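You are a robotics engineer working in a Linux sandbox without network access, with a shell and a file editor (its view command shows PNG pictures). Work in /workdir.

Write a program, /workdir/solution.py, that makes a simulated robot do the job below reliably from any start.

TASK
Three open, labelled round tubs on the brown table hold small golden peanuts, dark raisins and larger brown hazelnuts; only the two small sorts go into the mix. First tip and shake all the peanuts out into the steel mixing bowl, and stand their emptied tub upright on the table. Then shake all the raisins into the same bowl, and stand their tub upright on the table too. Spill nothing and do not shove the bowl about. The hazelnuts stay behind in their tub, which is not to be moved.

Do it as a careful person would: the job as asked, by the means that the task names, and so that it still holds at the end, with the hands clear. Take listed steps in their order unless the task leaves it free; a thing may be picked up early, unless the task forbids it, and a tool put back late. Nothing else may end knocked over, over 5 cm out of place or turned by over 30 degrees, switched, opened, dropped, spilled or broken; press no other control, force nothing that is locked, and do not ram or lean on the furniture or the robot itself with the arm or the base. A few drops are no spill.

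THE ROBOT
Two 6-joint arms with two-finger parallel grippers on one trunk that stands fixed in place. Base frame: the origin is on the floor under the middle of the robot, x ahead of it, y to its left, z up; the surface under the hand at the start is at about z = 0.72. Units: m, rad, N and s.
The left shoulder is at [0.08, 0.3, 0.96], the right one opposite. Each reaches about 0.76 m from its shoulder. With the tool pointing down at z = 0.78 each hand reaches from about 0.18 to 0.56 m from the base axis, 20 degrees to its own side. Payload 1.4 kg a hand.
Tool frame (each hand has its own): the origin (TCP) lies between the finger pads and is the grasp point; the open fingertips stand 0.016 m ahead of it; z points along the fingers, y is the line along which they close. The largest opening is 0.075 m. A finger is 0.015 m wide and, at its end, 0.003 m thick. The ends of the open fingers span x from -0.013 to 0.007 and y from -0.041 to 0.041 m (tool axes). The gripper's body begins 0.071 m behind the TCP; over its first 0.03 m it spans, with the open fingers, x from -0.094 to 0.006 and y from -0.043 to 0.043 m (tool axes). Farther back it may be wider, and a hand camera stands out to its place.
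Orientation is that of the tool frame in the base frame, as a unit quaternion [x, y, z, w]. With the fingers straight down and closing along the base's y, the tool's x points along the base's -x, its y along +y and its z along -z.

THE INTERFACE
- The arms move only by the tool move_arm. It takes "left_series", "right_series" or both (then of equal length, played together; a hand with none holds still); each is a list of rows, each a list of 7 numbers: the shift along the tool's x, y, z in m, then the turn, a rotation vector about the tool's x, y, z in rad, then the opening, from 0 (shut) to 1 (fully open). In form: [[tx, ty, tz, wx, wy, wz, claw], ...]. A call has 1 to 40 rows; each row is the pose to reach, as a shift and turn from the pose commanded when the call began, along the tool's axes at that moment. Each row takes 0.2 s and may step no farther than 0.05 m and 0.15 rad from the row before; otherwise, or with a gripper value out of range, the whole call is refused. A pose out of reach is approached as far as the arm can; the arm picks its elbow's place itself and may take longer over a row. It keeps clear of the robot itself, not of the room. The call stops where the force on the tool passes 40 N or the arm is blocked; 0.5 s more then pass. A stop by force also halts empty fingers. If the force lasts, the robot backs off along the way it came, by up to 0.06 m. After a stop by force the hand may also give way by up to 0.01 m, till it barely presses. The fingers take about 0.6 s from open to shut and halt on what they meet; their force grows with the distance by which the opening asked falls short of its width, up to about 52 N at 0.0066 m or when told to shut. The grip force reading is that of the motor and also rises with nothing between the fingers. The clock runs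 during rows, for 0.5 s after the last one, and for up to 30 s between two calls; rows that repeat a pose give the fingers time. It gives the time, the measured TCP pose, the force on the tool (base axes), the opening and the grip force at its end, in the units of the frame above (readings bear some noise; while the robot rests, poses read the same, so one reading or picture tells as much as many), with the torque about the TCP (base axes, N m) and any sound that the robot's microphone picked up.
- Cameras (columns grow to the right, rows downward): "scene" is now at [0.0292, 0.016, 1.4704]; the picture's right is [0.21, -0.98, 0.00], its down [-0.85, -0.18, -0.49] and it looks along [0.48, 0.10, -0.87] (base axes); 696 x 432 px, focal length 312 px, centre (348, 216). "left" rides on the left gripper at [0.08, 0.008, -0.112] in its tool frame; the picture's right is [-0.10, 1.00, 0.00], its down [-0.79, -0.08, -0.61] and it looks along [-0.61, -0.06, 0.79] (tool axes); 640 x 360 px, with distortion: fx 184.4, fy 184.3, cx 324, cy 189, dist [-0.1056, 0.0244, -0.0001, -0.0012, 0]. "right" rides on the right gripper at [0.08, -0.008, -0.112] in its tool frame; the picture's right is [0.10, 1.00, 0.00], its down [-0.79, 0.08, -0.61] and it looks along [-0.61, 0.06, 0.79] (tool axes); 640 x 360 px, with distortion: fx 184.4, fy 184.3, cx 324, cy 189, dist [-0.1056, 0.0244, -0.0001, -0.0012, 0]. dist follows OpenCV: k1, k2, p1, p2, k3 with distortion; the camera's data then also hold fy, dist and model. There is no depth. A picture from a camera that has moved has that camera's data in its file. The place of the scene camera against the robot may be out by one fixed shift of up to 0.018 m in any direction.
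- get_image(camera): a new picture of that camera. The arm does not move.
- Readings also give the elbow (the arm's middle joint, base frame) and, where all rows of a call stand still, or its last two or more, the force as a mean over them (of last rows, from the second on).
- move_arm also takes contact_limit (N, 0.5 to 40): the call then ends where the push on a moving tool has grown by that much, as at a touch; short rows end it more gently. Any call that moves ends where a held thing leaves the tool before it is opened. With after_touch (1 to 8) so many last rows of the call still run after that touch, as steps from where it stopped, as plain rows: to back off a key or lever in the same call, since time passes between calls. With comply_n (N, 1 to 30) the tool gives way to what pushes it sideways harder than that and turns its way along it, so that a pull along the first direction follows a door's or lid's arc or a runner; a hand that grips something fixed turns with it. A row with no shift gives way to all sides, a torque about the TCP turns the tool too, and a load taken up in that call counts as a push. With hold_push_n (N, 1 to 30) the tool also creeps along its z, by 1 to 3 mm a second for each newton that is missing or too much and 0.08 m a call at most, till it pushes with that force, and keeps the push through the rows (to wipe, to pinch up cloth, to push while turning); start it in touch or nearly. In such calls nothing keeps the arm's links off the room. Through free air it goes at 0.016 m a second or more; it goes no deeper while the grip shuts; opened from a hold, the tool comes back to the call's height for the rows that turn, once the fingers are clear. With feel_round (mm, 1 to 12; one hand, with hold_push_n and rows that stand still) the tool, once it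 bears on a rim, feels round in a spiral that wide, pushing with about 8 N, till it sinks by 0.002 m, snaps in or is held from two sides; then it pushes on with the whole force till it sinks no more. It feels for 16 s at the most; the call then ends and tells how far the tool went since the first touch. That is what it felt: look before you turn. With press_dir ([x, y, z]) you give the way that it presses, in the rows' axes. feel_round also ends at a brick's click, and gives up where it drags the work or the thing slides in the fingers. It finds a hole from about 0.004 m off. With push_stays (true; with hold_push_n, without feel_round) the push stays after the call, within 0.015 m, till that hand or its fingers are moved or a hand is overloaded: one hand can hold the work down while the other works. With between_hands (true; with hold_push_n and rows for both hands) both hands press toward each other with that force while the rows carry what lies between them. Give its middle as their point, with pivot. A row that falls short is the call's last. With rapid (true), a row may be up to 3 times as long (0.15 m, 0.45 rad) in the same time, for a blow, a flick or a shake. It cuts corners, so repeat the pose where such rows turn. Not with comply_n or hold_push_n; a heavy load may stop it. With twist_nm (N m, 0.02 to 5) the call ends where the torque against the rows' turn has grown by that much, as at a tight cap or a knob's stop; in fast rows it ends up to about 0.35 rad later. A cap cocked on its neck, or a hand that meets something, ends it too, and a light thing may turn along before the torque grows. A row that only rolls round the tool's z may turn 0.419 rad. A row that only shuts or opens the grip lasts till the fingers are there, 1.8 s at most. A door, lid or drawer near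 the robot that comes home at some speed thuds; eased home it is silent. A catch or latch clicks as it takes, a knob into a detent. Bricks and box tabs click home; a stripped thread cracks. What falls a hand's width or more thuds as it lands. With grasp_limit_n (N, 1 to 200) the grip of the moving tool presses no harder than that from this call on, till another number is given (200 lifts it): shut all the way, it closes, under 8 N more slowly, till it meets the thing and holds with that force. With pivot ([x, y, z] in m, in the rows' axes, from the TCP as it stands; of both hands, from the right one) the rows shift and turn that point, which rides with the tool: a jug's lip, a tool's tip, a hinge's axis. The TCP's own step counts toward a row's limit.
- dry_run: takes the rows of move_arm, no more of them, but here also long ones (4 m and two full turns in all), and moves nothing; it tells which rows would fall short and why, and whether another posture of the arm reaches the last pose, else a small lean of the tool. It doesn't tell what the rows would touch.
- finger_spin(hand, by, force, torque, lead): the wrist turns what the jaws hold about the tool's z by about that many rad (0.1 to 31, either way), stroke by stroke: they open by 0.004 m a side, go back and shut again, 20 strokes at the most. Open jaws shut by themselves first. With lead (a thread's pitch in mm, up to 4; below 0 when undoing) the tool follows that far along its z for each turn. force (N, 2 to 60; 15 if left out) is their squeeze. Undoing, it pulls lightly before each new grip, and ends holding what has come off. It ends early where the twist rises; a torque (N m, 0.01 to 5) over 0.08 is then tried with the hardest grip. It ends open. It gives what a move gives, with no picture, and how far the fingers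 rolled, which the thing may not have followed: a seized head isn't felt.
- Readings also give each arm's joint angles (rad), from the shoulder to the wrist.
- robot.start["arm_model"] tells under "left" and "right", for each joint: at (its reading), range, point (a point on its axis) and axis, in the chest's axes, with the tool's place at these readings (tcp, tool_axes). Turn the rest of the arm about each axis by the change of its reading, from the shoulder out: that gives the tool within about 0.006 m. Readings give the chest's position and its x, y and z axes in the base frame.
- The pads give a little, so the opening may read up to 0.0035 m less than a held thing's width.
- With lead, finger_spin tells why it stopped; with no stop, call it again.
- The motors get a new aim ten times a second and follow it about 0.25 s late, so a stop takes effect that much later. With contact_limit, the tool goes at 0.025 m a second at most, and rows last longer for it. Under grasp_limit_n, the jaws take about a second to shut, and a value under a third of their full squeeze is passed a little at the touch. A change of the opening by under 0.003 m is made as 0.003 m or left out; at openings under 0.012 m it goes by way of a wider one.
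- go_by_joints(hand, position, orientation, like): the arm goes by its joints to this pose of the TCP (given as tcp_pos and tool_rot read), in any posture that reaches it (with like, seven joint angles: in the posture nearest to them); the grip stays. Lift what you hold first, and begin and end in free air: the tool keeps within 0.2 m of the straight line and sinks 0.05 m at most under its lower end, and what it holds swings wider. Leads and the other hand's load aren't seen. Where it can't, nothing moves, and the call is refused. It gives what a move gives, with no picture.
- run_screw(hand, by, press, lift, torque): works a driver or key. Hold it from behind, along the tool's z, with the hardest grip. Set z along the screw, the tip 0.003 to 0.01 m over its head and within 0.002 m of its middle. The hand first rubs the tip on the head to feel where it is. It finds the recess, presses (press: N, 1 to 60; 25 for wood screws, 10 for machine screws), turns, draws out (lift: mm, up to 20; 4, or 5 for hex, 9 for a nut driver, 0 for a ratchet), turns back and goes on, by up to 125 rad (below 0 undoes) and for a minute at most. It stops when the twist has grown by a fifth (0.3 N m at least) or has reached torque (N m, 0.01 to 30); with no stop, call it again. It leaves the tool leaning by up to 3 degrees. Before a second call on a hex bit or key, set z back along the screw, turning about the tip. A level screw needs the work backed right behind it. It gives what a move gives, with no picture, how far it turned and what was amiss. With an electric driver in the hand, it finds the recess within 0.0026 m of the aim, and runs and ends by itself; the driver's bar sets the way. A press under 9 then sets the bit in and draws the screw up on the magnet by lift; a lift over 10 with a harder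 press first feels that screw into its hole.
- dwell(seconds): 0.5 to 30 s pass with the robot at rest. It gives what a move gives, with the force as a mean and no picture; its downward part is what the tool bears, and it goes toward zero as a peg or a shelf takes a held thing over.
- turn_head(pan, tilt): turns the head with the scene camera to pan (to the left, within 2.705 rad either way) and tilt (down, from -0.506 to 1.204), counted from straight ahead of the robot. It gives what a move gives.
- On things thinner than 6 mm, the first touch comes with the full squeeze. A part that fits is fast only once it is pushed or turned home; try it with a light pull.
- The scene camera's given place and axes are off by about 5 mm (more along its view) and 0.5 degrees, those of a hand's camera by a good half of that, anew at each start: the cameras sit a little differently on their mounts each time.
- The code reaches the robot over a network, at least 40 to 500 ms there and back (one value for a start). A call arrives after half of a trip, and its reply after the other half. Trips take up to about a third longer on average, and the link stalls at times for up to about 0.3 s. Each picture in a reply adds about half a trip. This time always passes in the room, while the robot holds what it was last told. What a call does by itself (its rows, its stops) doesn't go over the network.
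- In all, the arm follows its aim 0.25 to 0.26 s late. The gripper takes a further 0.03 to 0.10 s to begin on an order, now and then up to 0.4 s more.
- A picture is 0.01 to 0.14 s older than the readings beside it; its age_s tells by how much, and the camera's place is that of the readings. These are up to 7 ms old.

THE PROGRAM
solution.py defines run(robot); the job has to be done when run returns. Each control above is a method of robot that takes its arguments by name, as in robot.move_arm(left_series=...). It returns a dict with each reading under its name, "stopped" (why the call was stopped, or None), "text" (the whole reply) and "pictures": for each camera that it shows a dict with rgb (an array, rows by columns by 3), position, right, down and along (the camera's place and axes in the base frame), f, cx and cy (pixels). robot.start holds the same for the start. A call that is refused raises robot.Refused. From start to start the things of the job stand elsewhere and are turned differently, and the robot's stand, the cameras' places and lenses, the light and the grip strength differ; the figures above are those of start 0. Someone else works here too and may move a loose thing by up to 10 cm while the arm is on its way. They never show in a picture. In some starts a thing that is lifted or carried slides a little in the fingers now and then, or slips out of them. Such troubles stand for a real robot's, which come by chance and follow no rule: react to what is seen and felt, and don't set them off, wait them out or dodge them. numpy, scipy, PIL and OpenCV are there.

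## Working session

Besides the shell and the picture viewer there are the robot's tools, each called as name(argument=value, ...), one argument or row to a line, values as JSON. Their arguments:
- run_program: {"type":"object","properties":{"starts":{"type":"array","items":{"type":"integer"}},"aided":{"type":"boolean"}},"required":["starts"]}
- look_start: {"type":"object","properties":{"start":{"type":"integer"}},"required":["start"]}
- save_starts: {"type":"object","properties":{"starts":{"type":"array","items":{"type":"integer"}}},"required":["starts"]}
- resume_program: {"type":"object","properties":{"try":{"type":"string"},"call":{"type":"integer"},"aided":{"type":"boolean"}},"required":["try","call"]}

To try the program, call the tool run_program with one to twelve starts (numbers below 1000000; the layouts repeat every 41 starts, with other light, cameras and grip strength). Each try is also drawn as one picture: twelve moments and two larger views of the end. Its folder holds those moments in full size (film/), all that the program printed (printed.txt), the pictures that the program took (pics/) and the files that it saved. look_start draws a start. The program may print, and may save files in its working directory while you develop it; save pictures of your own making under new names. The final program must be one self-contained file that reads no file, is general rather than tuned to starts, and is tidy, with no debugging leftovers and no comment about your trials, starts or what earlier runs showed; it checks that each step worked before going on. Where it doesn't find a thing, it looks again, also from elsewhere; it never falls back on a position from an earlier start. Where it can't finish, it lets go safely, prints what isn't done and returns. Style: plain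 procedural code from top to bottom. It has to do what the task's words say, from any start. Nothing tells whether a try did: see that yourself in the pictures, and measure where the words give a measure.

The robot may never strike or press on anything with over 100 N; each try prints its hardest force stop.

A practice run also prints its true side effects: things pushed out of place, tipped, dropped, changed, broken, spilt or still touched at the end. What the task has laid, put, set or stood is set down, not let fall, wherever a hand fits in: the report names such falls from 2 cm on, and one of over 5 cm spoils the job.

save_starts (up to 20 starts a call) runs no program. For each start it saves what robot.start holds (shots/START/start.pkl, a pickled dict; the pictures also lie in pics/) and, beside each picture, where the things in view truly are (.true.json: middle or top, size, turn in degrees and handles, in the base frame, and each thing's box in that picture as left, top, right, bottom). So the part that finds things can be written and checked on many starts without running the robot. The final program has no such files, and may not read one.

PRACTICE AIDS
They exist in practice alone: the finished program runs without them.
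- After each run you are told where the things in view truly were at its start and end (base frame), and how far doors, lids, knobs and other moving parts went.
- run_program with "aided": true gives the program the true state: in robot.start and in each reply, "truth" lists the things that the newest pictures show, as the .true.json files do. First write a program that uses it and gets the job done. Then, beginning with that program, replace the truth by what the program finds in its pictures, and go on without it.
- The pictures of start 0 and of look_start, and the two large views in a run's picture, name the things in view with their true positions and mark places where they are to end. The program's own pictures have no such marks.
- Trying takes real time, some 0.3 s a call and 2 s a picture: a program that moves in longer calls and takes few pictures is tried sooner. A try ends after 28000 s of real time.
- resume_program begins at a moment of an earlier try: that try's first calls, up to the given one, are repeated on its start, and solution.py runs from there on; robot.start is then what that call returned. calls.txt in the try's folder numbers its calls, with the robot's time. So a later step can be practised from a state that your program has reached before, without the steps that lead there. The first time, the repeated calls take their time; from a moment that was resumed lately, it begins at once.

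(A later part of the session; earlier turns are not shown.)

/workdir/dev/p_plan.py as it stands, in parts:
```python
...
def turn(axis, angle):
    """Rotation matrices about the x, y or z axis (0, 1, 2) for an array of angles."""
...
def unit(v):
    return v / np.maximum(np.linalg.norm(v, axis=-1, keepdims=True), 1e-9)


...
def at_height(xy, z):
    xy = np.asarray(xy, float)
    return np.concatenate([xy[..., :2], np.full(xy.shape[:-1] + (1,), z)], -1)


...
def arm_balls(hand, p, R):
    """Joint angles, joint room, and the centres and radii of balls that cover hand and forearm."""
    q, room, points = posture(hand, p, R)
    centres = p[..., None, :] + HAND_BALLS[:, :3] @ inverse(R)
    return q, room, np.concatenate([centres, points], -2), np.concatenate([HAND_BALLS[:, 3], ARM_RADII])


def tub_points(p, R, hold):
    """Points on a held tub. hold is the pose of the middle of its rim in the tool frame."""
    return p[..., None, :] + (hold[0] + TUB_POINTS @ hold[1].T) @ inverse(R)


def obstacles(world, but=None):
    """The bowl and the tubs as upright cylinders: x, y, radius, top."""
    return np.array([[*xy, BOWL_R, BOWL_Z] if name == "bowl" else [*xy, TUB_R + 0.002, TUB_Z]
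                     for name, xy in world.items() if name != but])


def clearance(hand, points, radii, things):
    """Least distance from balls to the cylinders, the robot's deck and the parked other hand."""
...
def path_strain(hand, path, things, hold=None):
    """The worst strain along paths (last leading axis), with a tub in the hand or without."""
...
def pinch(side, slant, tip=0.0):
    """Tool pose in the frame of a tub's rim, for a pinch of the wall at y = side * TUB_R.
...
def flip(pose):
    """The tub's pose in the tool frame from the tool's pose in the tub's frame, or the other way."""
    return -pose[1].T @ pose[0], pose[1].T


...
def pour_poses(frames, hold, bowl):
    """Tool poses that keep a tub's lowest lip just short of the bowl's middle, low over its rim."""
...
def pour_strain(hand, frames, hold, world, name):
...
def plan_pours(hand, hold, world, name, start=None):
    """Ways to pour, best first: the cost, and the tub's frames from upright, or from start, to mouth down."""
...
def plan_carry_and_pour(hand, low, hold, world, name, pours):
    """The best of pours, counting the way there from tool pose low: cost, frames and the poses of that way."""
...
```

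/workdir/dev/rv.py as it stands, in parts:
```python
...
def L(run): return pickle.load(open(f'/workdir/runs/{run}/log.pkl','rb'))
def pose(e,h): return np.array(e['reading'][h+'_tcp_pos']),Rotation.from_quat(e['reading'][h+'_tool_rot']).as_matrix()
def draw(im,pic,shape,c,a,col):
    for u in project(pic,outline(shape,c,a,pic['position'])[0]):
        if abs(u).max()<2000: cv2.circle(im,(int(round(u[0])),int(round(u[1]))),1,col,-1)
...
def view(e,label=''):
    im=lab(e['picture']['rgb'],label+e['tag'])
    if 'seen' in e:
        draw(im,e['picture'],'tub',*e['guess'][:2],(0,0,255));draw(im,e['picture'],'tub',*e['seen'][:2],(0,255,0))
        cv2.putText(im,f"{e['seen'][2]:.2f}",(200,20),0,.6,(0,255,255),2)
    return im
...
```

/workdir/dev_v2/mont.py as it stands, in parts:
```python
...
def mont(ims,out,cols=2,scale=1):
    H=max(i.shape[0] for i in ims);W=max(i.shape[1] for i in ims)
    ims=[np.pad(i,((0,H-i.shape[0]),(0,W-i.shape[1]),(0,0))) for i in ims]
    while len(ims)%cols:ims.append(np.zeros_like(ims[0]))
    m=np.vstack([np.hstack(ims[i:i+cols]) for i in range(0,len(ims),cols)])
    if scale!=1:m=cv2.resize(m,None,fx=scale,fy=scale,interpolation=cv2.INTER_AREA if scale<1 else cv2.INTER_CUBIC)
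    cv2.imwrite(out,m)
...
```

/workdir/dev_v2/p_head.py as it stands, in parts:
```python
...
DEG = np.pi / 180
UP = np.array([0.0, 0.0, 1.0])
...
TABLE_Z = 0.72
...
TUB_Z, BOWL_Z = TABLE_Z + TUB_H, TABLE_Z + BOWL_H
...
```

resume_program(
  try="017_start2",
  call=344,
)

```text
start 2: the program ran to its end; ended at 806 s after 72 calls; force stops 0; side effects: raisin tub is still touched; picture: runs/019_start2/film.png
truly, at the start (base frame, m): tub of peanuts middle [0.528, -0.075, 0.764], turned -15.0 degrees; steel mixing bowl middle [0.365, 0.217, 0.77], turned -37.0 degrees; brown table top [0.678, 0.33, 0.72], turned -90.0 degrees; tub of raisins middle [0.684, 0.132, 0.764], turned 147.0 degrees; tub of hazelnuts middle [0.68, 0.318, 0.764], turned -90.0 degrees; flour scoop middle [0.67, -0.202, 0.736], turned -90.0 degrees; clear tub middle [0.651, 0.539, 0.747], turned -90.0 degrees; right box latch middle [0.801, 0.414, 0.835], turned to 0.0 degrees (shut 0.0, open 80.0); clear tub middle [0.8, -0.232, 0.747], turned 0.0 degrees
truly, at the end (base frame, m): tub of peanuts middle [0.526, -0.066, 0.764], turned -55.0 degrees; steel mixing bowl middle [0.365, 0.217, 0.77], turned -37.0 degrees; brown table top [0.678, 0.33, 0.72], turned -90.0 degrees; tub of raisins middle [0.592, 0.126, 0.765], turned 95.0 degrees; tub of hazelnuts middle [0.68, 0.318, 0.764], turned -90.0 degrees; hazelnuts tub lid middle [0.86, 0.29, 0.724], turned -90.0 degrees; kitchen scale tare button middle [0.884, 0.045, 0.739], slid to -0.0 (shut 0.0, open 0.002); right box latch middle [0.801, 0.414, 0.835], turned to 0.0 degrees (shut 0.0, open 80.0); clear tub middle [0.651, 0.539, 0.747], turned -90.0 degrees; flour scoop middle [0.67, -0.202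, 0.736], turned -90.0 degrees; kitchen scale middle [0.97, 0.1, 0.729], turned -90.0 degrees; storage box middle [0.801, 0.539, 0.78], turned -90.0 degrees; storage box lid middle [0.801, 0.539, 0.843], turned -90.0 degrees
truly, parts that move: right box latch turns from 0 (shut) to 80 (open) degrees: 0 at the start, 0 to 0 on the way, 0 at the end; kitchen scale tare button slides from 0 (shut) to 2 (open) mm: -0 at the start, -0 to -0 on the way, -0 at the end
slow 10.9:56 11.8:41 11.8:40 11.8:38 11.5:54
jump9 11.5:52 11.5:52 11.5:51 11.5:56 11.5:56
jump13 11.3:57 11.1:56 10.7:56 10.1:56 10.1:56
fast 10.1:56 10.1:56 9.9:56 10.1:56 10.1:56
step6 10.1:52 10.1:54 10.1:53 10.1:54 10.1:55
two calls 10.7:10>10.1:51 10.5:13>10.1:52 10.5:13>10.1:52 10.5:13>10.3:50 10.5:12>10.1:51
limit 10.3:43 10.3:40 10.3:40
```

```bash
cd /workdir && python3 - <<'E'
exec(open('/workdir/dev/rv.py').read().split("if __name__")[0])
es=L('017_start29')
e=[e for e in es if e['tag']=='lift'][0];p,R=pose(e,'left');c,a,s=e['seen']
c=R.T@(c-p);a=R.T@a;x=unit(np.cross([0,1,0],a));hold=c,np.stack([x,np.cross(a,x),a],-1)
w={'peanuts':np.array([.499,-.092]),'bowl':np.array([.396,.237]),'raisins':np.array([.655,.183]),'hazelnuts':np.array([.68,.326])}
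print(p,c,a,tub_points(p,R,hold)[:,2].min())
pours=plan_pours('left',hold,w,'peanuts');print(len(pours),[round(x[0],1) for x in pours[:5]])
print(plan_carry_and_pour('left',(p,R),hold,w,'peanuts',pours)[0])
q,room,cc,r=arm_balls('left',p+UP*.01,R);print(q,room,(cc[:,2]-r).min()-TABLE_Z,clearance('left',cc,r,obstacles(w,'peanuts')))
ims=[]
for run in ('017_start29','017_start17'):
  for e in L(run):
    if 'bowl' in e:
        b,s,g=e['bowl'];print(run[9:],b.round(3),round(s,2),g.round(3))
        im=view(e);draw(im,e['picture'],'bowl',b,UP,(255,255,0));draw(im,e['picture'],'bowl',at_height(g,BOWL_Z),UP,(255,0,255))
        if s<.42:ims.append(im)
mont(ims,'/workdir/dev/m0.png',3,.7)
E
```

```text
[ 0.504 -0.048  0.823] [-0.005 -0.043 -0.032] [-0.761 -0.01  -0.649] 0.7587081759117517
0 []
inf
[-0.731  0.745  1.625 -0.078  0.313 -0.333] 0.7599759851542773 0.09840272485965795 0.1257626876258756
29 [0.4   0.245 0.821] 0.41 [0.38  0.232]
29 [0.399 0.241 0.818] 0.39 [0.379 0.233]
29 [0.405 0.241 0.82 ] 0.55 [0.377 0.234]
29 [0.398 0.245 0.814] 0.34 [0.386 0.217]
29 [0.397 0.245 0.822] 0.46 [0.384 0.235]
29 [0.398 0.245 0.826] 0.41 [0.381 0.233]
29 [0.399 0.246 0.825] 0.63 [0.385 0.23 ]
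17 [0.389 0.19  0.817] 0.5 [0.376 0.188]
17 [0.388 0.187 0.828] 0.5 [0.373 0.189]
17 [0.389 0.188 0.831] 0.37 [0.376 0.191]
17 [0.39  0.189 0.827] 0.47 [0.375 0.193]
17 [0.389 0.188 0.825] 0.49 [0.38 0.19]
17 [0.388 0.188 0.829] 0.5 [0.374 0.193]
17 [0.389 0.186 0.829] 0.52 [0.377 0.189]
```

View /workdir/dev/m0.png

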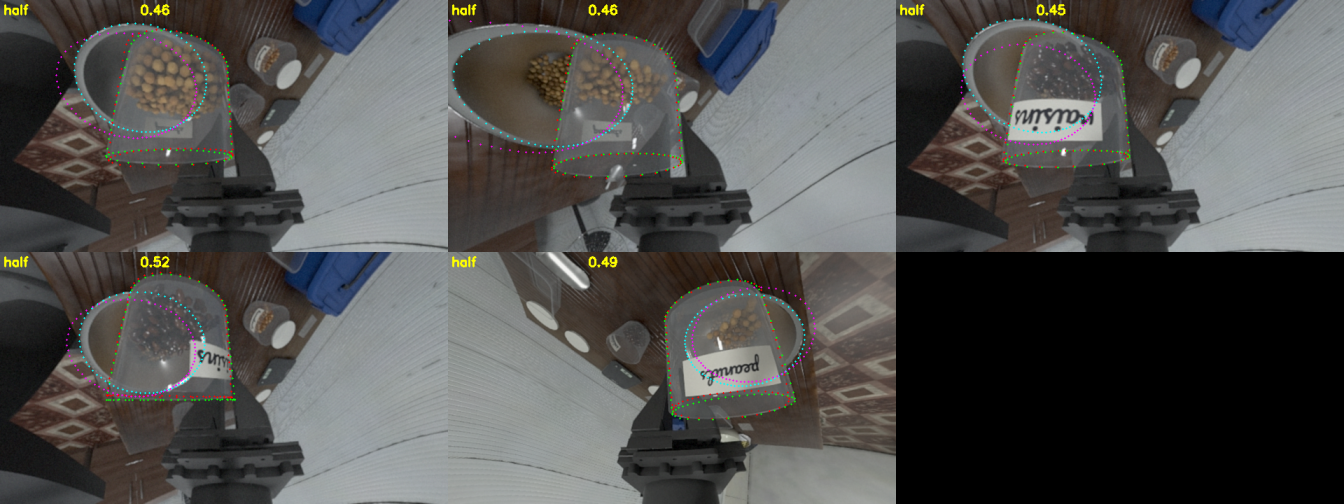

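```bash
cd /workdir && python3 - <<'E'
exec(open('/workdir/dev/rv.py').read().split("if __name__")[0])
w={'peanuts':np.array([.499,-.092]),'bowl':np.array([.38,.232]),'raisins':np.array([.655,.183]),'hazelnuts':np.array([.68,.326])}
def H(c,a):
    a=unit(np.array(a));x=unit(np.cross([0,1,0],a));return np.array(c),np.stack([x,np.cross(a,x),a],-1)
for c,a in (([-0.005,-0.043,-0.032],[-0.761,-0.01,-0.649]),([-0.005,-0.049,-0.032],[-0.761,-0.08,-0.649]),([-0.005,-0.043,-0.032],[-0.761,-0.08,-0.649]),([-0.012,-0.049,-0.022],[-0.761,-0.01,-0.649])):
    hold=H(c,a)
    way, lip, tilt = np.meshgrid(np.arange(0, 360, 10) * DEG, np.arange(-80, 81, 16) * DEG,np.arange(108, 133, 6) * DEG, indexing="ij")
    ends = (turn(2, way) @ turn(1, tilt) @ turn(2, -lip)).reshape(-1, 3, 3)
    p,R,l=pour_poses(ends[:,None],hold,w['bowl'])
    ps=path_strain('left',(p,R),obstacles(w,'peanuts'),hold);full=pour_strain('left',ends[:,None],hold,w,'peanuts')
    pours=plan_pours('left',hold,w,'peanuts')
    print(c,a,np.isfinite(ps).sum(),np.isfinite(full).sum(),len(pours),[(round(x[0],1),round(np.arccos(x[1][-1][2,2])/DEG)) for x in pours[:3]])
for sl in (30,35,40,44,49,54,60):
  for side in (1,-1):
    hold=flip(pinch(side,sl*DEG));pours=plan_pours('left',hold,w,'peanuts')
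    print(sl,side,len(pours),[(round(x[0],1),round(np.arccos(x[1][-1][2,2])/DEG)) for x in pours[:3]])
E
```

```text
[-0.005, -0.043, -0.032] [-0.761, -0.01, -0.649] 124 0 0 []
[-0.005, -0.049, -0.032] [-0.761, -0.08, -0.649] 132 38 9 [(np.float64(1.8), 120), (np.float64(1.8), 120), (np.float64(1.8), 120)]
[-0.005, -0.043, -0.032] [-0.761, -0.08, -0.649] 143 0 0 []
[-0.012, -0.049, -0.022] [-0.761, -0.01, -0.649] 142 89 9 [(np.float64(1.7), 120), (np.float64(1.7), 120), (np.float64(1.8), 120)]
30 1 9 [(np.float64(4.6), 108), (np.float64(4.6), 108), (np.float64(4.7), 108)]
30 -1 9 [(np.float64(4.5), 108), (np.float64(4.5), 108), (np.float64(4.5), 108)]
35 1 9 [(np.float64(3.8), 114), (np.float64(3.8), 114), (np.float64(3.8), 114)]
35 -1 9 [(np.float64(3.4), 114), (np.float64(3.4), 114), (np.float64(3.5), 114)]
40 1 9 [(np.float64(2.8), 114), (np.float64(2.8), 114), (np.float64(2.8), 114)]
40 -1 9 [(np.float64(2.5), 120), (np.float64(2.5), 120), (np.float64(2.5), 120)]
44 1 9 [(np.float64(2.1), 120), (np.float64(2.1), 120), (np.float64(2.1), 120)]
44 -1 9 [(np.float64(1.9), 120), (np.float64(1.9), 120), (np.float64(1.9), 120)]
49 1 9 [(np.float64(1.6), 120), (np.float64(1.6), 120), (np.float64(1.6), 120)]
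49 -1 9 [(np.float64(1.5), 120), (np.float64(1.5), 120), (np.float64(1.5), 120)]
54 1 9 [(np.float64(1.2), 126), (np.float64(1.2), 126), (np.float64(1.2), 126)]
54 -1 9 [(np.float64(1.3), 126), (np.float64(1.3), 126), (np.float64(1.3), 126)]
60 1 9 [(np.float64(0.9), 126), (np.float64(0.9), 126), (np.float64(0.9), 126)]
60 -1 9 [(np.float64(0.9), 126), (np.float64(0.9), 126), (np.float64(0.9), 126)]
```

```bash
cd /workdir && ls && ls dev && wc -l dev/p_*.py && cat dev/p_head.py dev/p_plan.py
```

```text
dev
dev_v1
dev_v2
pics
runs
shots
solution.py
start0
build.py
cands.pkl
e1.py
e2.py
e3.py
e4.py
e5.py
e6.py
e7.py
e8.py
exp.py
kin.py
kin0.py
lib.py
m0.png
m1.png
m2.png
mont.py
nm.pkl
ov.py
p_dbg.py
p_do.py
p_head.py
p_plan.py
p_plan_old.py
p_see.py
rv.py
sc.py
sc2.py
show.py
t_a.py
t_bowl.py
t_cal.py
t_depth.py
t_far.py
t_fit.py
t_hold.py
t_lag.py
t_lim.py
t_nb.py
t_nm.py
t_nm2.py
t_nm3.py
t_plan.py
t_plan2.py
t_prop.py
t_prop2.py
t_reach.py
t_reach2.py
t_sc.py
t_sc2.py
t_sc3.py
t_sc4.py
t_slip.py
t_survey.py
t_x.py
t_z.py
z.png
   28 dev/p_dbg.py
  424 dev/p_do.py
   21 dev/p_head.py
  408 dev/p_plan.py
  361 dev/p_plan_old.py
  245 dev/p_see.py
 1487 total
"""Pour the peanuts, then the raisins, into the steel bowl and stand both tubs upright again.

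A tub is wider than the jaws, so it is pinched by its wall. A pose is a pair (position, rotation
matrix) in the base frame; a path is the same pair with one leading axis.
"""
import re

import cv2
import numpy as np
from scipy.optimize import linear_sum_assignment
from scipy.spatial.transform import Rotation

DEG = np.pi / 180
UP = np.array([0.0, 0.0, 1.0])
SIDE = {"left": 1, "right": -1}

TABLE_Z = 0.72
TUB_R, TUB_FOOT_R, TUB_H = 0.053, 0.046, 0.088
BOWL_R, BOWL_FOOT_R, BOWL_H = 0.099, 0.041, 0.1
TUB_Z, BOWL_Z = TABLE_Z + TUB_H, TABLE_Z + BOWL_H
TAPER = np.arctan2(TUB_R - TUB_FOOT_R, TUB_H)

# ---------------------------------------------------------------- geometry


def turn(axis, angle):
    """Rotation matrices about the x, y or z axis (0, 1, 2) for an array of angles."""
    angle = np.asarray(angle, float)
    i, j = (axis + 1) % 3, (axis + 2) % 3
    R = np.zeros(angle.shape + (3, 3))
    R[..., axis, axis] = 1
    R[..., i, i] = R[..., j, j] = np.cos(angle)
    R[..., j, i] = np.sin(angle)
    R[..., i, j] = -np.sin(angle)
    return R


def rot(vector):
    vector = np.asarray(vector, float)
    return Rotation.from_rotvec(vector.reshape(-1, 3)).as_matrix().reshape(vector.shape + (3,))


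def rotvec(R):
    return Rotation.from_matrix(R.reshape(-1, 3, 3)).as_rotvec().reshape(R.shape[:-1])


def apply(R, v):
    return (R @ np.asarray(v, float)[..., None])[..., 0]


def inverse(R):
    return np.swapaxes(R, -1, -2)


def unit(v):
    return v / np.maximum(np.linalg.norm(v, axis=-1, keepdims=True), 1e-9)


def ring(radius, z, count):
    a = np.arange(count) * 2 * np.pi / count
    return np.stack([radius * np.cos(a), radius * np.sin(a), np.full(count, z)], -1)


def at_height(xy, z):
    xy = np.asarray(xy, float)
    return np.concatenate([xy[..., :2], np.full(xy.shape[:-1] + (1,), z)], -1)


def between(a, b, count):
    """The straight path from pose a to pose b, both included."""
    s = np.linspace(0, 1, count)[:, None]
    return a[0] + s * (b[0] - a[0]), a[1] @ rot(s * rotvec(a[1].T @ b[1]))


def through(poses, count):
    parts = [between(a, b, count) for a, b in zip(poses, poses[1:])]
    return np.concatenate([p for p, _ in parts]), np.concatenate([R for _, R in parts])


def apart(a, b):
    """The distance and the angle between two poses."""
    return np.linalg.norm(b[0] - a[0]), np.linalg.norm(rotvec(a[1].T @ b[1]))


def in_steps(poses, step, swing):
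    """The way from the first pose through the others, in steps of at most step (m) and swing (rad)."""
    steps = []
    for a, b in zip(poses, poses[1:]):
        distance, angle = apart(a, b)
        steps += list(zip(*between(a, b, int(max(distance / step, angle / swing)) + 2)))[1:]
    return steps


def raised(pose, by):
    return pose[0] + UP * by, pose[1]


# ---------------------------------------------------------------- the arms and what is in their way

UPPER_ARM, FOREARM, FOREARM_BEND = 0.264, np.hypot(0.245, 0.06), np.arctan2(0.06, 0.245)
# Beyond this span from shoulder to wrist the elbow is nearly straight, and the readings can't be trusted.
FULL_SPAN = 0.506
JOINT_LOW = np.array([-1.7, -1.5, 0.0, -1.53, -1.48, -2.05])
JOINT_HIGH = np.array([1.7, 2.0, 3.0, 1.53, 1.48, 2.05])
# Balls that cover the hand, in the tool frame: x, y, z, radius. The first six are the fingers.
HAND_BALLS = np.array([
    [-0.003, 0.028, 0.005, 0.012], [-0.003, -0.028, 0.005, 0.012],
    [-0.012, 0.034, -0.028, 0.02], [-0.012, -0.034, -0.028, 0.02],
    [-0.015, 0.042, -0.058, 0.024], [-0.015, -0.042, -0.058, 0.024],
    [-0.06, 0.03, -0.066, 0.03], [-0.06, -0.03, -0.066, 0.03], [-0.025, 0, -0.085, 0.032],
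    [-0.044, 0, -0.12, 0.034], [-0.044, 0, -0.166, 0.04],
    [0.035, 0, -0.125, 0.014], [0.084, 0, -0.119, 0.023]])
ARM_RADII = np.array([0.045, 0.045, 0.045, 0.045])
TUB_POINTS = np.concatenate([ring(TUB_R, 0, 12), ring((TUB_R + TUB_FOOT_R) / 2, -TUB_H / 2, 12),
                             ring(TUB_FOOT_R, -TUB_H, 12)])
CARRY_Z = BOWL_Z + 0.05


def shoulder(hand):
    return np.array([0.06, 0.3 * SIDE[hand], 0.96])


def homeward(hand, pose):
    """The level direction from the tool to its shoulder."""
    return unit((shoulder(hand) - pose[0]) * [1, 1, 0])


def park_pose(hand):
    s = SIDE[hand]
    return np.array([0.28, 0.45 * s, 1.07]), turn(2, s * 34 * DEG) @ turn(1, 130 * DEG)


def posture(hand, p, R):
    """Inverse kinematics: joint angles, room left in the joints (rad), and points along the arm."""
    x, z = R[..., 0], R[..., 2]
    wrist = p - 0.1663 * z - 0.044 * x
    d = wrist - shoulder(hand)
    yaw = np.arctan2(d[..., 1], d[..., 0])
    out = np.stack([np.cos(yaw), np.sin(yaw), 0 * yaw], -1)
    pitch = np.arctan2(-z[..., 2], (z * out).sum(-1))
    swing = np.arcsin(np.clip(np.cross(out, z)[..., 2], -1, 1))
    back = np.sin(pitch)[..., None] * out + np.cos(pitch)[..., None] * UP
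    roll = np.arctan2((x * np.cross(back, z)).sum(-1), -(x * back).sum(-1))
    r = np.hypot(d[..., 0], d[..., 1]) - 0.02 - 0.074 * np.cos(pitch)
    h = d[..., 2] + 0.074 * np.sin(pitch)
    span = np.hypot(r, h)
    rise = np.arccos(np.clip((UPPER_ARM**2 + span**2 - FOREARM**2) / (2 * UPPER_ARM * span), -1, 1))
    bend = np.arccos(np.clip((span**2 - UPPER_ARM**2 - FOREARM**2) / (2 * UPPER_ARM * FOREARM), -1, 1))
    lean = np.pi / 2 - np.arctan2(h, r) - rise
    elbow = bend + FOREARM_BEND
    q = np.stack([yaw, lean, elbow, pitch - lean - elbow + np.pi / 2, swing, roll], -1)
    room = np.minimum(np.minimum(q - JOINT_LOW, JOINT_HIGH - q).min(-1), 7 * (FULL_SPAN - span))
    root = shoulder(hand) + 0.02 * out
    knuckle = root + r[..., None] * out + h[..., None] * UP
    crook = root + UPPER_ARM * (np.sin(lean)[..., None] * out + np.cos(lean)[..., None] * UP)
    points = np.stack([wrist + 0.07 * back, knuckle, 0.7 * knuckle + 0.3 * crook,
                       0.4 * knuckle + 0.6 * crook], -2)
    return q, room, points


def along_arm(hand, pose):
    """The direction from the shoulder to the wrist, and by how much the arm may still stretch."""
    arm = posture(hand, *pose)[2][1] - shoulder(hand)
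    arm -= 0.02 * unit(arm * [1, 1, 0])
    return unit(arm), FULL_SPAN - np.linalg.norm(arm)


def within_reach(hand, pose):
    along, spare = along_arm(hand, pose)
    return pose[0] + along * min(spare, 0), pose[1]


def arm_balls(hand, p, R):
    """Joint angles, joint room, and the centres and radii of balls that cover hand and forearm."""
    q, room, points = posture(hand, p, R)
    centres = p[..., None, :] + HAND_BALLS[:, :3] @ inverse(R)
    return q, room, np.concatenate([centres, points], -2), np.concatenate([HAND_BALLS[:, 3], ARM_RADII])


def tub_points(p, R, hold):
    """Points on a held tub. hold is the pose of the middle of its rim in the tool frame."""
    return p[..., None, :] + (hold[0] + TUB_POINTS @ hold[1].T) @ inverse(R)


def obstacles(world, but=None):
    """The bowl and the tubs as upright cylinders: x, y, radius, top."""
    return np.array([[*xy, BOWL_R, BOWL_Z] if name == "bowl" else [*xy, TUB_R + 0.002, TUB_Z]
                     for name, xy in world.items() if name != but])


def clearance(hand, points, radii, things):
    """Least distance from balls to the cylinders, the robot's deck and the parked other hand."""
    best = np.full(points.shape[:-1], 1.0)
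    for x, y, radius, top in things:
        aside = np.hypot(points[..., 0] - x, points[..., 1] - y) - radius
        above = points[..., 2] - top
        best = np.minimum(best, np.hypot(np.maximum(aside, 0), np.maximum(above, 0))
                          + np.minimum(np.maximum(aside, above), 0))
    deck = np.abs(points - [0, 0, 0.85]) - [0.155, 0.435, 0.02]
    best = np.minimum(best, np.linalg.norm(np.maximum(deck, 0), axis=-1) + np.minimum(deck.max(-1), 0))
    for centre, radius in (([0.06, 0.3, 0.92], 0.06), ([0.06, -0.3, 0.92], 0.06),
                           ([0.21, -0.4 * SIDE[hand], 1.13], 0.14)):
        best = np.minimum(best, np.linalg.norm(points - centre, axis=-1) - radius)
    return (best - radii).min(-1)


def strain(room, clear):
    """Cost of passing near a joint's end or near an obstacle; infinite where it is too near."""
    cost = 3 * np.exp(-np.maximum(room, 0) / 0.06) + 4 * np.exp(-np.maximum(clear, 0) / 0.012)
    return np.where((room > 0) & (clear > 0), cost + 500 * np.maximum(0.009 - clear, 0), np.inf)


def path_strain(hand, path, things, hold=None):
    """The worst strain along paths (last leading axis), with a tub in the hand or without."""
    q, room, centres, radii = arm_balls(hand, *path)
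    clear = np.minimum(clearance(hand, centres, radii, things),
                       (centres[..., 2] - radii).min(-1) - TABLE_Z - 0.002)
    if hold is not None:
        clear = np.minimum(clear, clearance(hand, tub_points(*path, hold), -0.004, things))
    smooth = np.abs(np.diff(q, axis=-2)).max(axis=(-1, -2), initial=0) < 0.8
    return np.where(smooth, strain(room.min(-1), clear.min(-1)), np.inf)


# ---------------------------------------------------------------- planning

PINCH_DEPTH = 0.028
POUR_SLANTS, CARRY_SLANTS = np.array([44, 49, 54]) * DEG, np.array([0, 18, 32]) * DEG
TIPS = np.array([0, 8, 16, 24, 30, 36, 42, 48]) * DEG
REGRASP_COST = 5.0


def pinch(side, slant, tip=0.0):
    """Tool pose in the frame of a tub's rim, for a pinch of the wall at y = side * TUB_R.

    slant leans the fingers along the wall, toward +x. tip leans them across it, toward the middle,
    which reaches farther: the upper finger hooks the rim, and the tub tilts while the fingers close.
    """
    ahead = 0.5 * (PINCH_DEPTH * np.tan(slant) + 0.007 / np.cos(slant) - 0.016 * np.sin(slant)) - 0.007
    across = side * (TUB_R - 0.0035 - 0.003 * np.sin(slant) + 0.02 * np.sin(tip) ** 2)
    depth = PINCH_DEPTH + 0.02 * (1 - np.cos(tip))
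    return np.stack(np.broadcast_arrays(ahead, across, -depth), -1), turn(0, -side * (TAPER + tip)) @ turn(1, np.pi - slant)


def sinking(tip):
    """How far the hand follows the rim down while the tub tilts between the closing fingers."""
    return 0.032 * (1 - np.cos(tip))


def flip(pose):
    """The tub's pose in the tool frame from the tool's pose in the tub's frame, or the other way."""
    return -pose[1].T @ pose[0], pose[1].T


def on_tub(xy, heading, grip):
    """Tool pose for a pinch of a standing tub whose rim frame is turned by heading."""
    F = turn(2, heading)
    return at_height(xy, TUB_Z) + apply(F, grip[0]), F @ grip[1]


def approach(pose):
    """The poses to look from and to hover at before the fingers go down over the wall."""
    p, R = pose
    flat = R[..., 2] * [1, 1, 0]
    nod = np.cross(UP, unit(flat)) * np.minimum(0.45 * np.arccos(-R[..., 2, 2]), 22 * DEG)[..., None]
    look = p + UP * 0.108 - unit(flat) * (0.02 + 0.12 * (flat * flat).sum(-1, keepdims=True))
    return (look, rot(nod) @ R), (p + UP * 0.066 - 0.006 * flat, rot(0.4 * nod) @ R)


def approach_strain(hand, pose, things, sink=0.0):
    poses = *approach(pose), raised(pose, -sink)
    return path_strain(hand, (np.stack([p for p, _ in poses], -2), np.stack([R for _, R in poses], -3)), things)


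def pour_poses(frames, hold, bowl):
    """Tool poses that keep a tub's lowest lip just short of the bowl's middle, low over its rim."""
    axis = frames[..., 2]
    toward = unit(axis * [1, 1, 0] + 0.1 * axis[..., -1:, :] * [1, 1, 0] * np.maximum(axis[..., 2:], 0))
    cos, sin = axis[..., 2:], np.linalg.norm(axis[..., :2], axis=-1, keepdims=True)
    lip = at_height(bowl, BOWL_Z + 0.028) - 0.012 * toward + UP * (TUB_H + 0.02) * np.maximum(cos, 0)
    R = frames @ hold[1].T
    return lip - TUB_R * (cos * toward - sin * UP) - apply(R, hold[0]), R, lip


def pour_strain(hand, frames, hold, world, name):
    p, R, lip = pour_poses(frames, hold, world["bowl"])
    cost = path_strain(hand, (p, R), obstacles(world, name), hold)
    _, _, centres, radii = arm_balls(hand, p, R)
    offset = centres - lip[..., None, :]
    offset[..., 2] = np.maximum(offset[..., 2], 0)
    stream = (np.linalg.norm(offset, axis=-1) - radii).min(-1)
    pinch_low = frames[..., 2, 1] * np.sign(flip(hold)[0][1]) < 0.1
    flowing = frames[..., 2, 2] < np.cos(65 * DEG)
    return np.where((flowing & ((stream < 0.04) | pinch_low)).any(-1), np.inf, cost)


def plan_pours(hand, hold, world, name, start=None):
    """Ways to pour, best first: the cost, and the tub's frames from upright, or from start, to mouth down."""
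    way, lip, tilt = np.meshgrid(np.arange(0, 360, 10) * DEG, np.arange(-80, 81, 16) * DEG,
                                 np.arange(108, 133, 6) * DEG, indexing="ij")
    ends = (turn(2, way) @ turn(1, tilt) @ turn(2, -lip)).reshape(-1, 3, 3)
    shortfall = ((132 * DEG - tilt.ravel()) / (12 * DEG)) ** 2
    end_cost = pour_strain(hand, ends[:, None], hold, world, name) + shortfall
    order = [i for i in np.argsort(end_cost)[:24 if start is None else 300] if np.isfinite(end_cost[i])]
    if not order:
        return []
    reach = world["bowl"] - shoulder(hand)[:2]
    upright = turn(2, np.arctan2(reach[1], reach[0]) + np.arange(-60, 61, 15) * DEG)
    starts = upright[:, None] if start is None else start[None, None]
    spin = rotvec(ends[order] @ inverse(starts))
    frames = rot(spin[:, :, None] * np.linspace(0, 1, 14)[:, None]) @ starts[:, :, None]
    cost = (pour_strain(hand, frames, hold, world, name) + shortfall[order]
            + 0.3 * np.linalg.norm(spin, axis=-1) - 0.6)
    cost[frames[..., 2, 2].argmin(-1) < 12] = np.inf
    pours = [(cost[i, j], rot(spin[i, j] * np.linspace(0, 1, 61)[:, None]) @ starts[i, 0])
             for i, j in enumerate(cost.argmin(1)) if np.isfinite(cost[i, j])]
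    return sorted(pours, key=lambda pour: pour[0])


def plan_carry(hand, low, high, hold, things):
    """Cost and poses of the way from a tub on the table (tool pose low) up and across to tool pose high."""
    home = homeward(hand, low)
    foot = tub_points(*low, hold)[:, 2].min()
    first = max(TABLE_Z + 0.035 - foot, 0.01)
    best = np.inf, None
    for shift in (0.0, 0.025, 0.05, 0.08, -0.03, -0.06):
        for early in (0.0, 0.4):
            poses = [(low[0] + UP * first + home * shift * early, low[1]),
                     (low[0] + UP * max(CARRY_Z - foot, first) + home * shift, low[1]), high]
            cost = path_strain(hand, through(poses, 8), things, hold) + 3 * abs(shift) + 0.02 * early
            if cost < best[0]:
                best = cost, poses
    return best


def plan_carry_and_pour(hand, low, hold, world, name, pours):
    """The best of pours, counting the way there from tool pose low: cost, frames and the poses of that way."""
    best = np.inf, None, None
    for cost, frames in pours:
        p, R, _ = pour_poses(frames, hold, world["bowl"])
        carry_cost, poses = plan_carry(hand, low, (p[0], R[0]), hold, obstacles(world, name))
        if cost + 0.5 * carry_cost < best[0]:
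            best = cost + 0.5 * carry_cost, frames, poses
    return best


def pour_table(world, name):
    """For each hand, side of the tub and slant of the fingers: the ways to pour."""
    return [(hand, side, slant, plan_pours(hand, flip(pinch(side, slant)), world, name) if slant in POUR_SLANTS else [])
            for hand in SIDE for side in (1, -1) for slant in (*POUR_SLANTS, *CARRY_SLANTS)]


def plan_pick(table, world, name):
    """The best pinch of a tub: one that allows a pour, else one to bring it nearer. None if there is none."""
    things = obstacles(world, name)
    headings = np.arange(0, 360, 4) * DEG
    options = []
    for hand, side, slant, pours in table:
        poses = on_tub(world[name], headings[:, None] + 0 * TIPS, pinch(side, slant, TIPS))
        own = approach_strain(hand, poses, things, sinking(TIPS)[:, None]) + (TIPS / (35 * DEG)) ** 2
        for i, j in zip(*np.unravel_index(np.argsort(own, axis=None)[:3], own.shape)):
            options.append((own[i, j] + (pours[0][0] if pours else REGRASP_COST), own[i, j], pours,
                            {"hand": hand, "side": side, "slant": slant, "heading": headings[i], "tip": TIPS[j]}))
    best = None
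    for least, own, pours, pick in sorted(options, key=lambda option: option[0])[:30]:
        if least >= (best["cost"] if best else np.inf):
            break
        hold = flip(pinch(pick["side"], pick["slant"]))
        rest, _, _ = plan_carry_and_pour(pick["hand"], pick_pose(pick, world[name]), hold, world, name, pours[:2])
        pick["cost"] = own + min(rest, REGRASP_COST)
        if not best or pick["cost"] < best["cost"]:
            best = pick
    return best


def plan_far_pick(table, world, name, shortfalls):
    """Like plan_pick, but if need be for a pinch that falls short of the wall by one of shortfalls."""
    for short in (0, *shortfalls):
        pick = plan_pick(table, {**world, name: world[name] - [short, 0]}, name)
        if pick:
            return pick
    return None


def pick_pose(pick, xy, z=TUB_Z):
    p, R = on_tub(xy, pick["heading"], pinch(pick["side"], pick["slant"], pick["tip"]))
    return within_reach(pick["hand"], (p + UP * (z - TUB_Z), R))


def plan_place(hand, now, hold, world, name, spots, next_name):
    """Where to stand a held tub: the place, and the tool's poses from now to just over it. None if nowhere.

    spots holds x, y and a cost for each bare place. The tub called next_name has to stay easy to take.
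    """
    things = obstacles(world, name)
    gaps = (np.linalg.norm(spots[:, None, :2] - things[:, :2], axis=-1) - things[:, 2] - TUB_R).min(1)
    spots, gaps = spots[gaps > 0.02], gaps[gaps > 0.02]
    if not len(spots):
        return None
    foot = tub_points(*now, hold)[:, 2].min()
    high = now if foot > BOWL_Z else (now[0] + UP * (CARRY_Z - foot) + 0.04 * homeward(hand, now), now[1])
    reach = spots[:, :2] - shoulder(hand)[:2]
    headings = np.arctan2(reach[:, 1], reach[:, 0])[:, None] + np.arange(-96, 97, 12) * DEG
    p, R = on_tub(spots[:, None, :2], headings, flip(hold))
    cost = approach_strain(hand, (p, R), things) + 0.1 * np.linalg.norm(rotvec(R @ now[1].T), axis=-1)
    cost += (spots[:, 2] + 2 * np.exp(-(gaps - 0.02) / 0.015)
             + 1.5 * np.linalg.norm(spots[:, :2] - world[name], axis=-1))[:, None]
    table = pour_table({**world, name: np.array([9.0, 9.0])}, next_name) if next_name else None
    best, tried = None, []
    for i in np.argsort(cost.min(1)):
        j = cost[i].argmin()
        if len(tried) == (16 if next_name == name else 8) or not np.isfinite(cost[i, j]):
            break
        if any(np.linalg.norm(spots[i, :2] - other) < 0.05 for other in tried):
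            continue
        tried.append(spots[i, :2])
        low = p[i, j], R[i, j]
        carry_cost, poses = plan_carry(hand, low, high, hold, things)
        if foot < BOWL_Z - 0.04 and np.linalg.norm(spots[i, :2] - world[name]) < 0.15:
            # A short way is better made just over the table, where a tub that slips has not far to fall.
            slide_cost = path_strain(hand, between(now, raised(low, 0.035), 8), things, hold) - 2
            if slide_cost < carry_cost:
                carry_cost, poses = slide_cost, [raised(low, 0.035)]
        total = cost[i, j] + 0.5 * carry_cost
        if next_name and np.isfinite(total):
            pick = plan_pick(table, {**world, name: spots[i, :2]}, next_name)
            total += pick["cost"] if pick else 20
        if total < (best["cost"] if best else np.inf):
            best = {"cost": total, "xy": spots[i, :2], "heading": headings[i, j], "poses": poses[::-1]}
    return best
```

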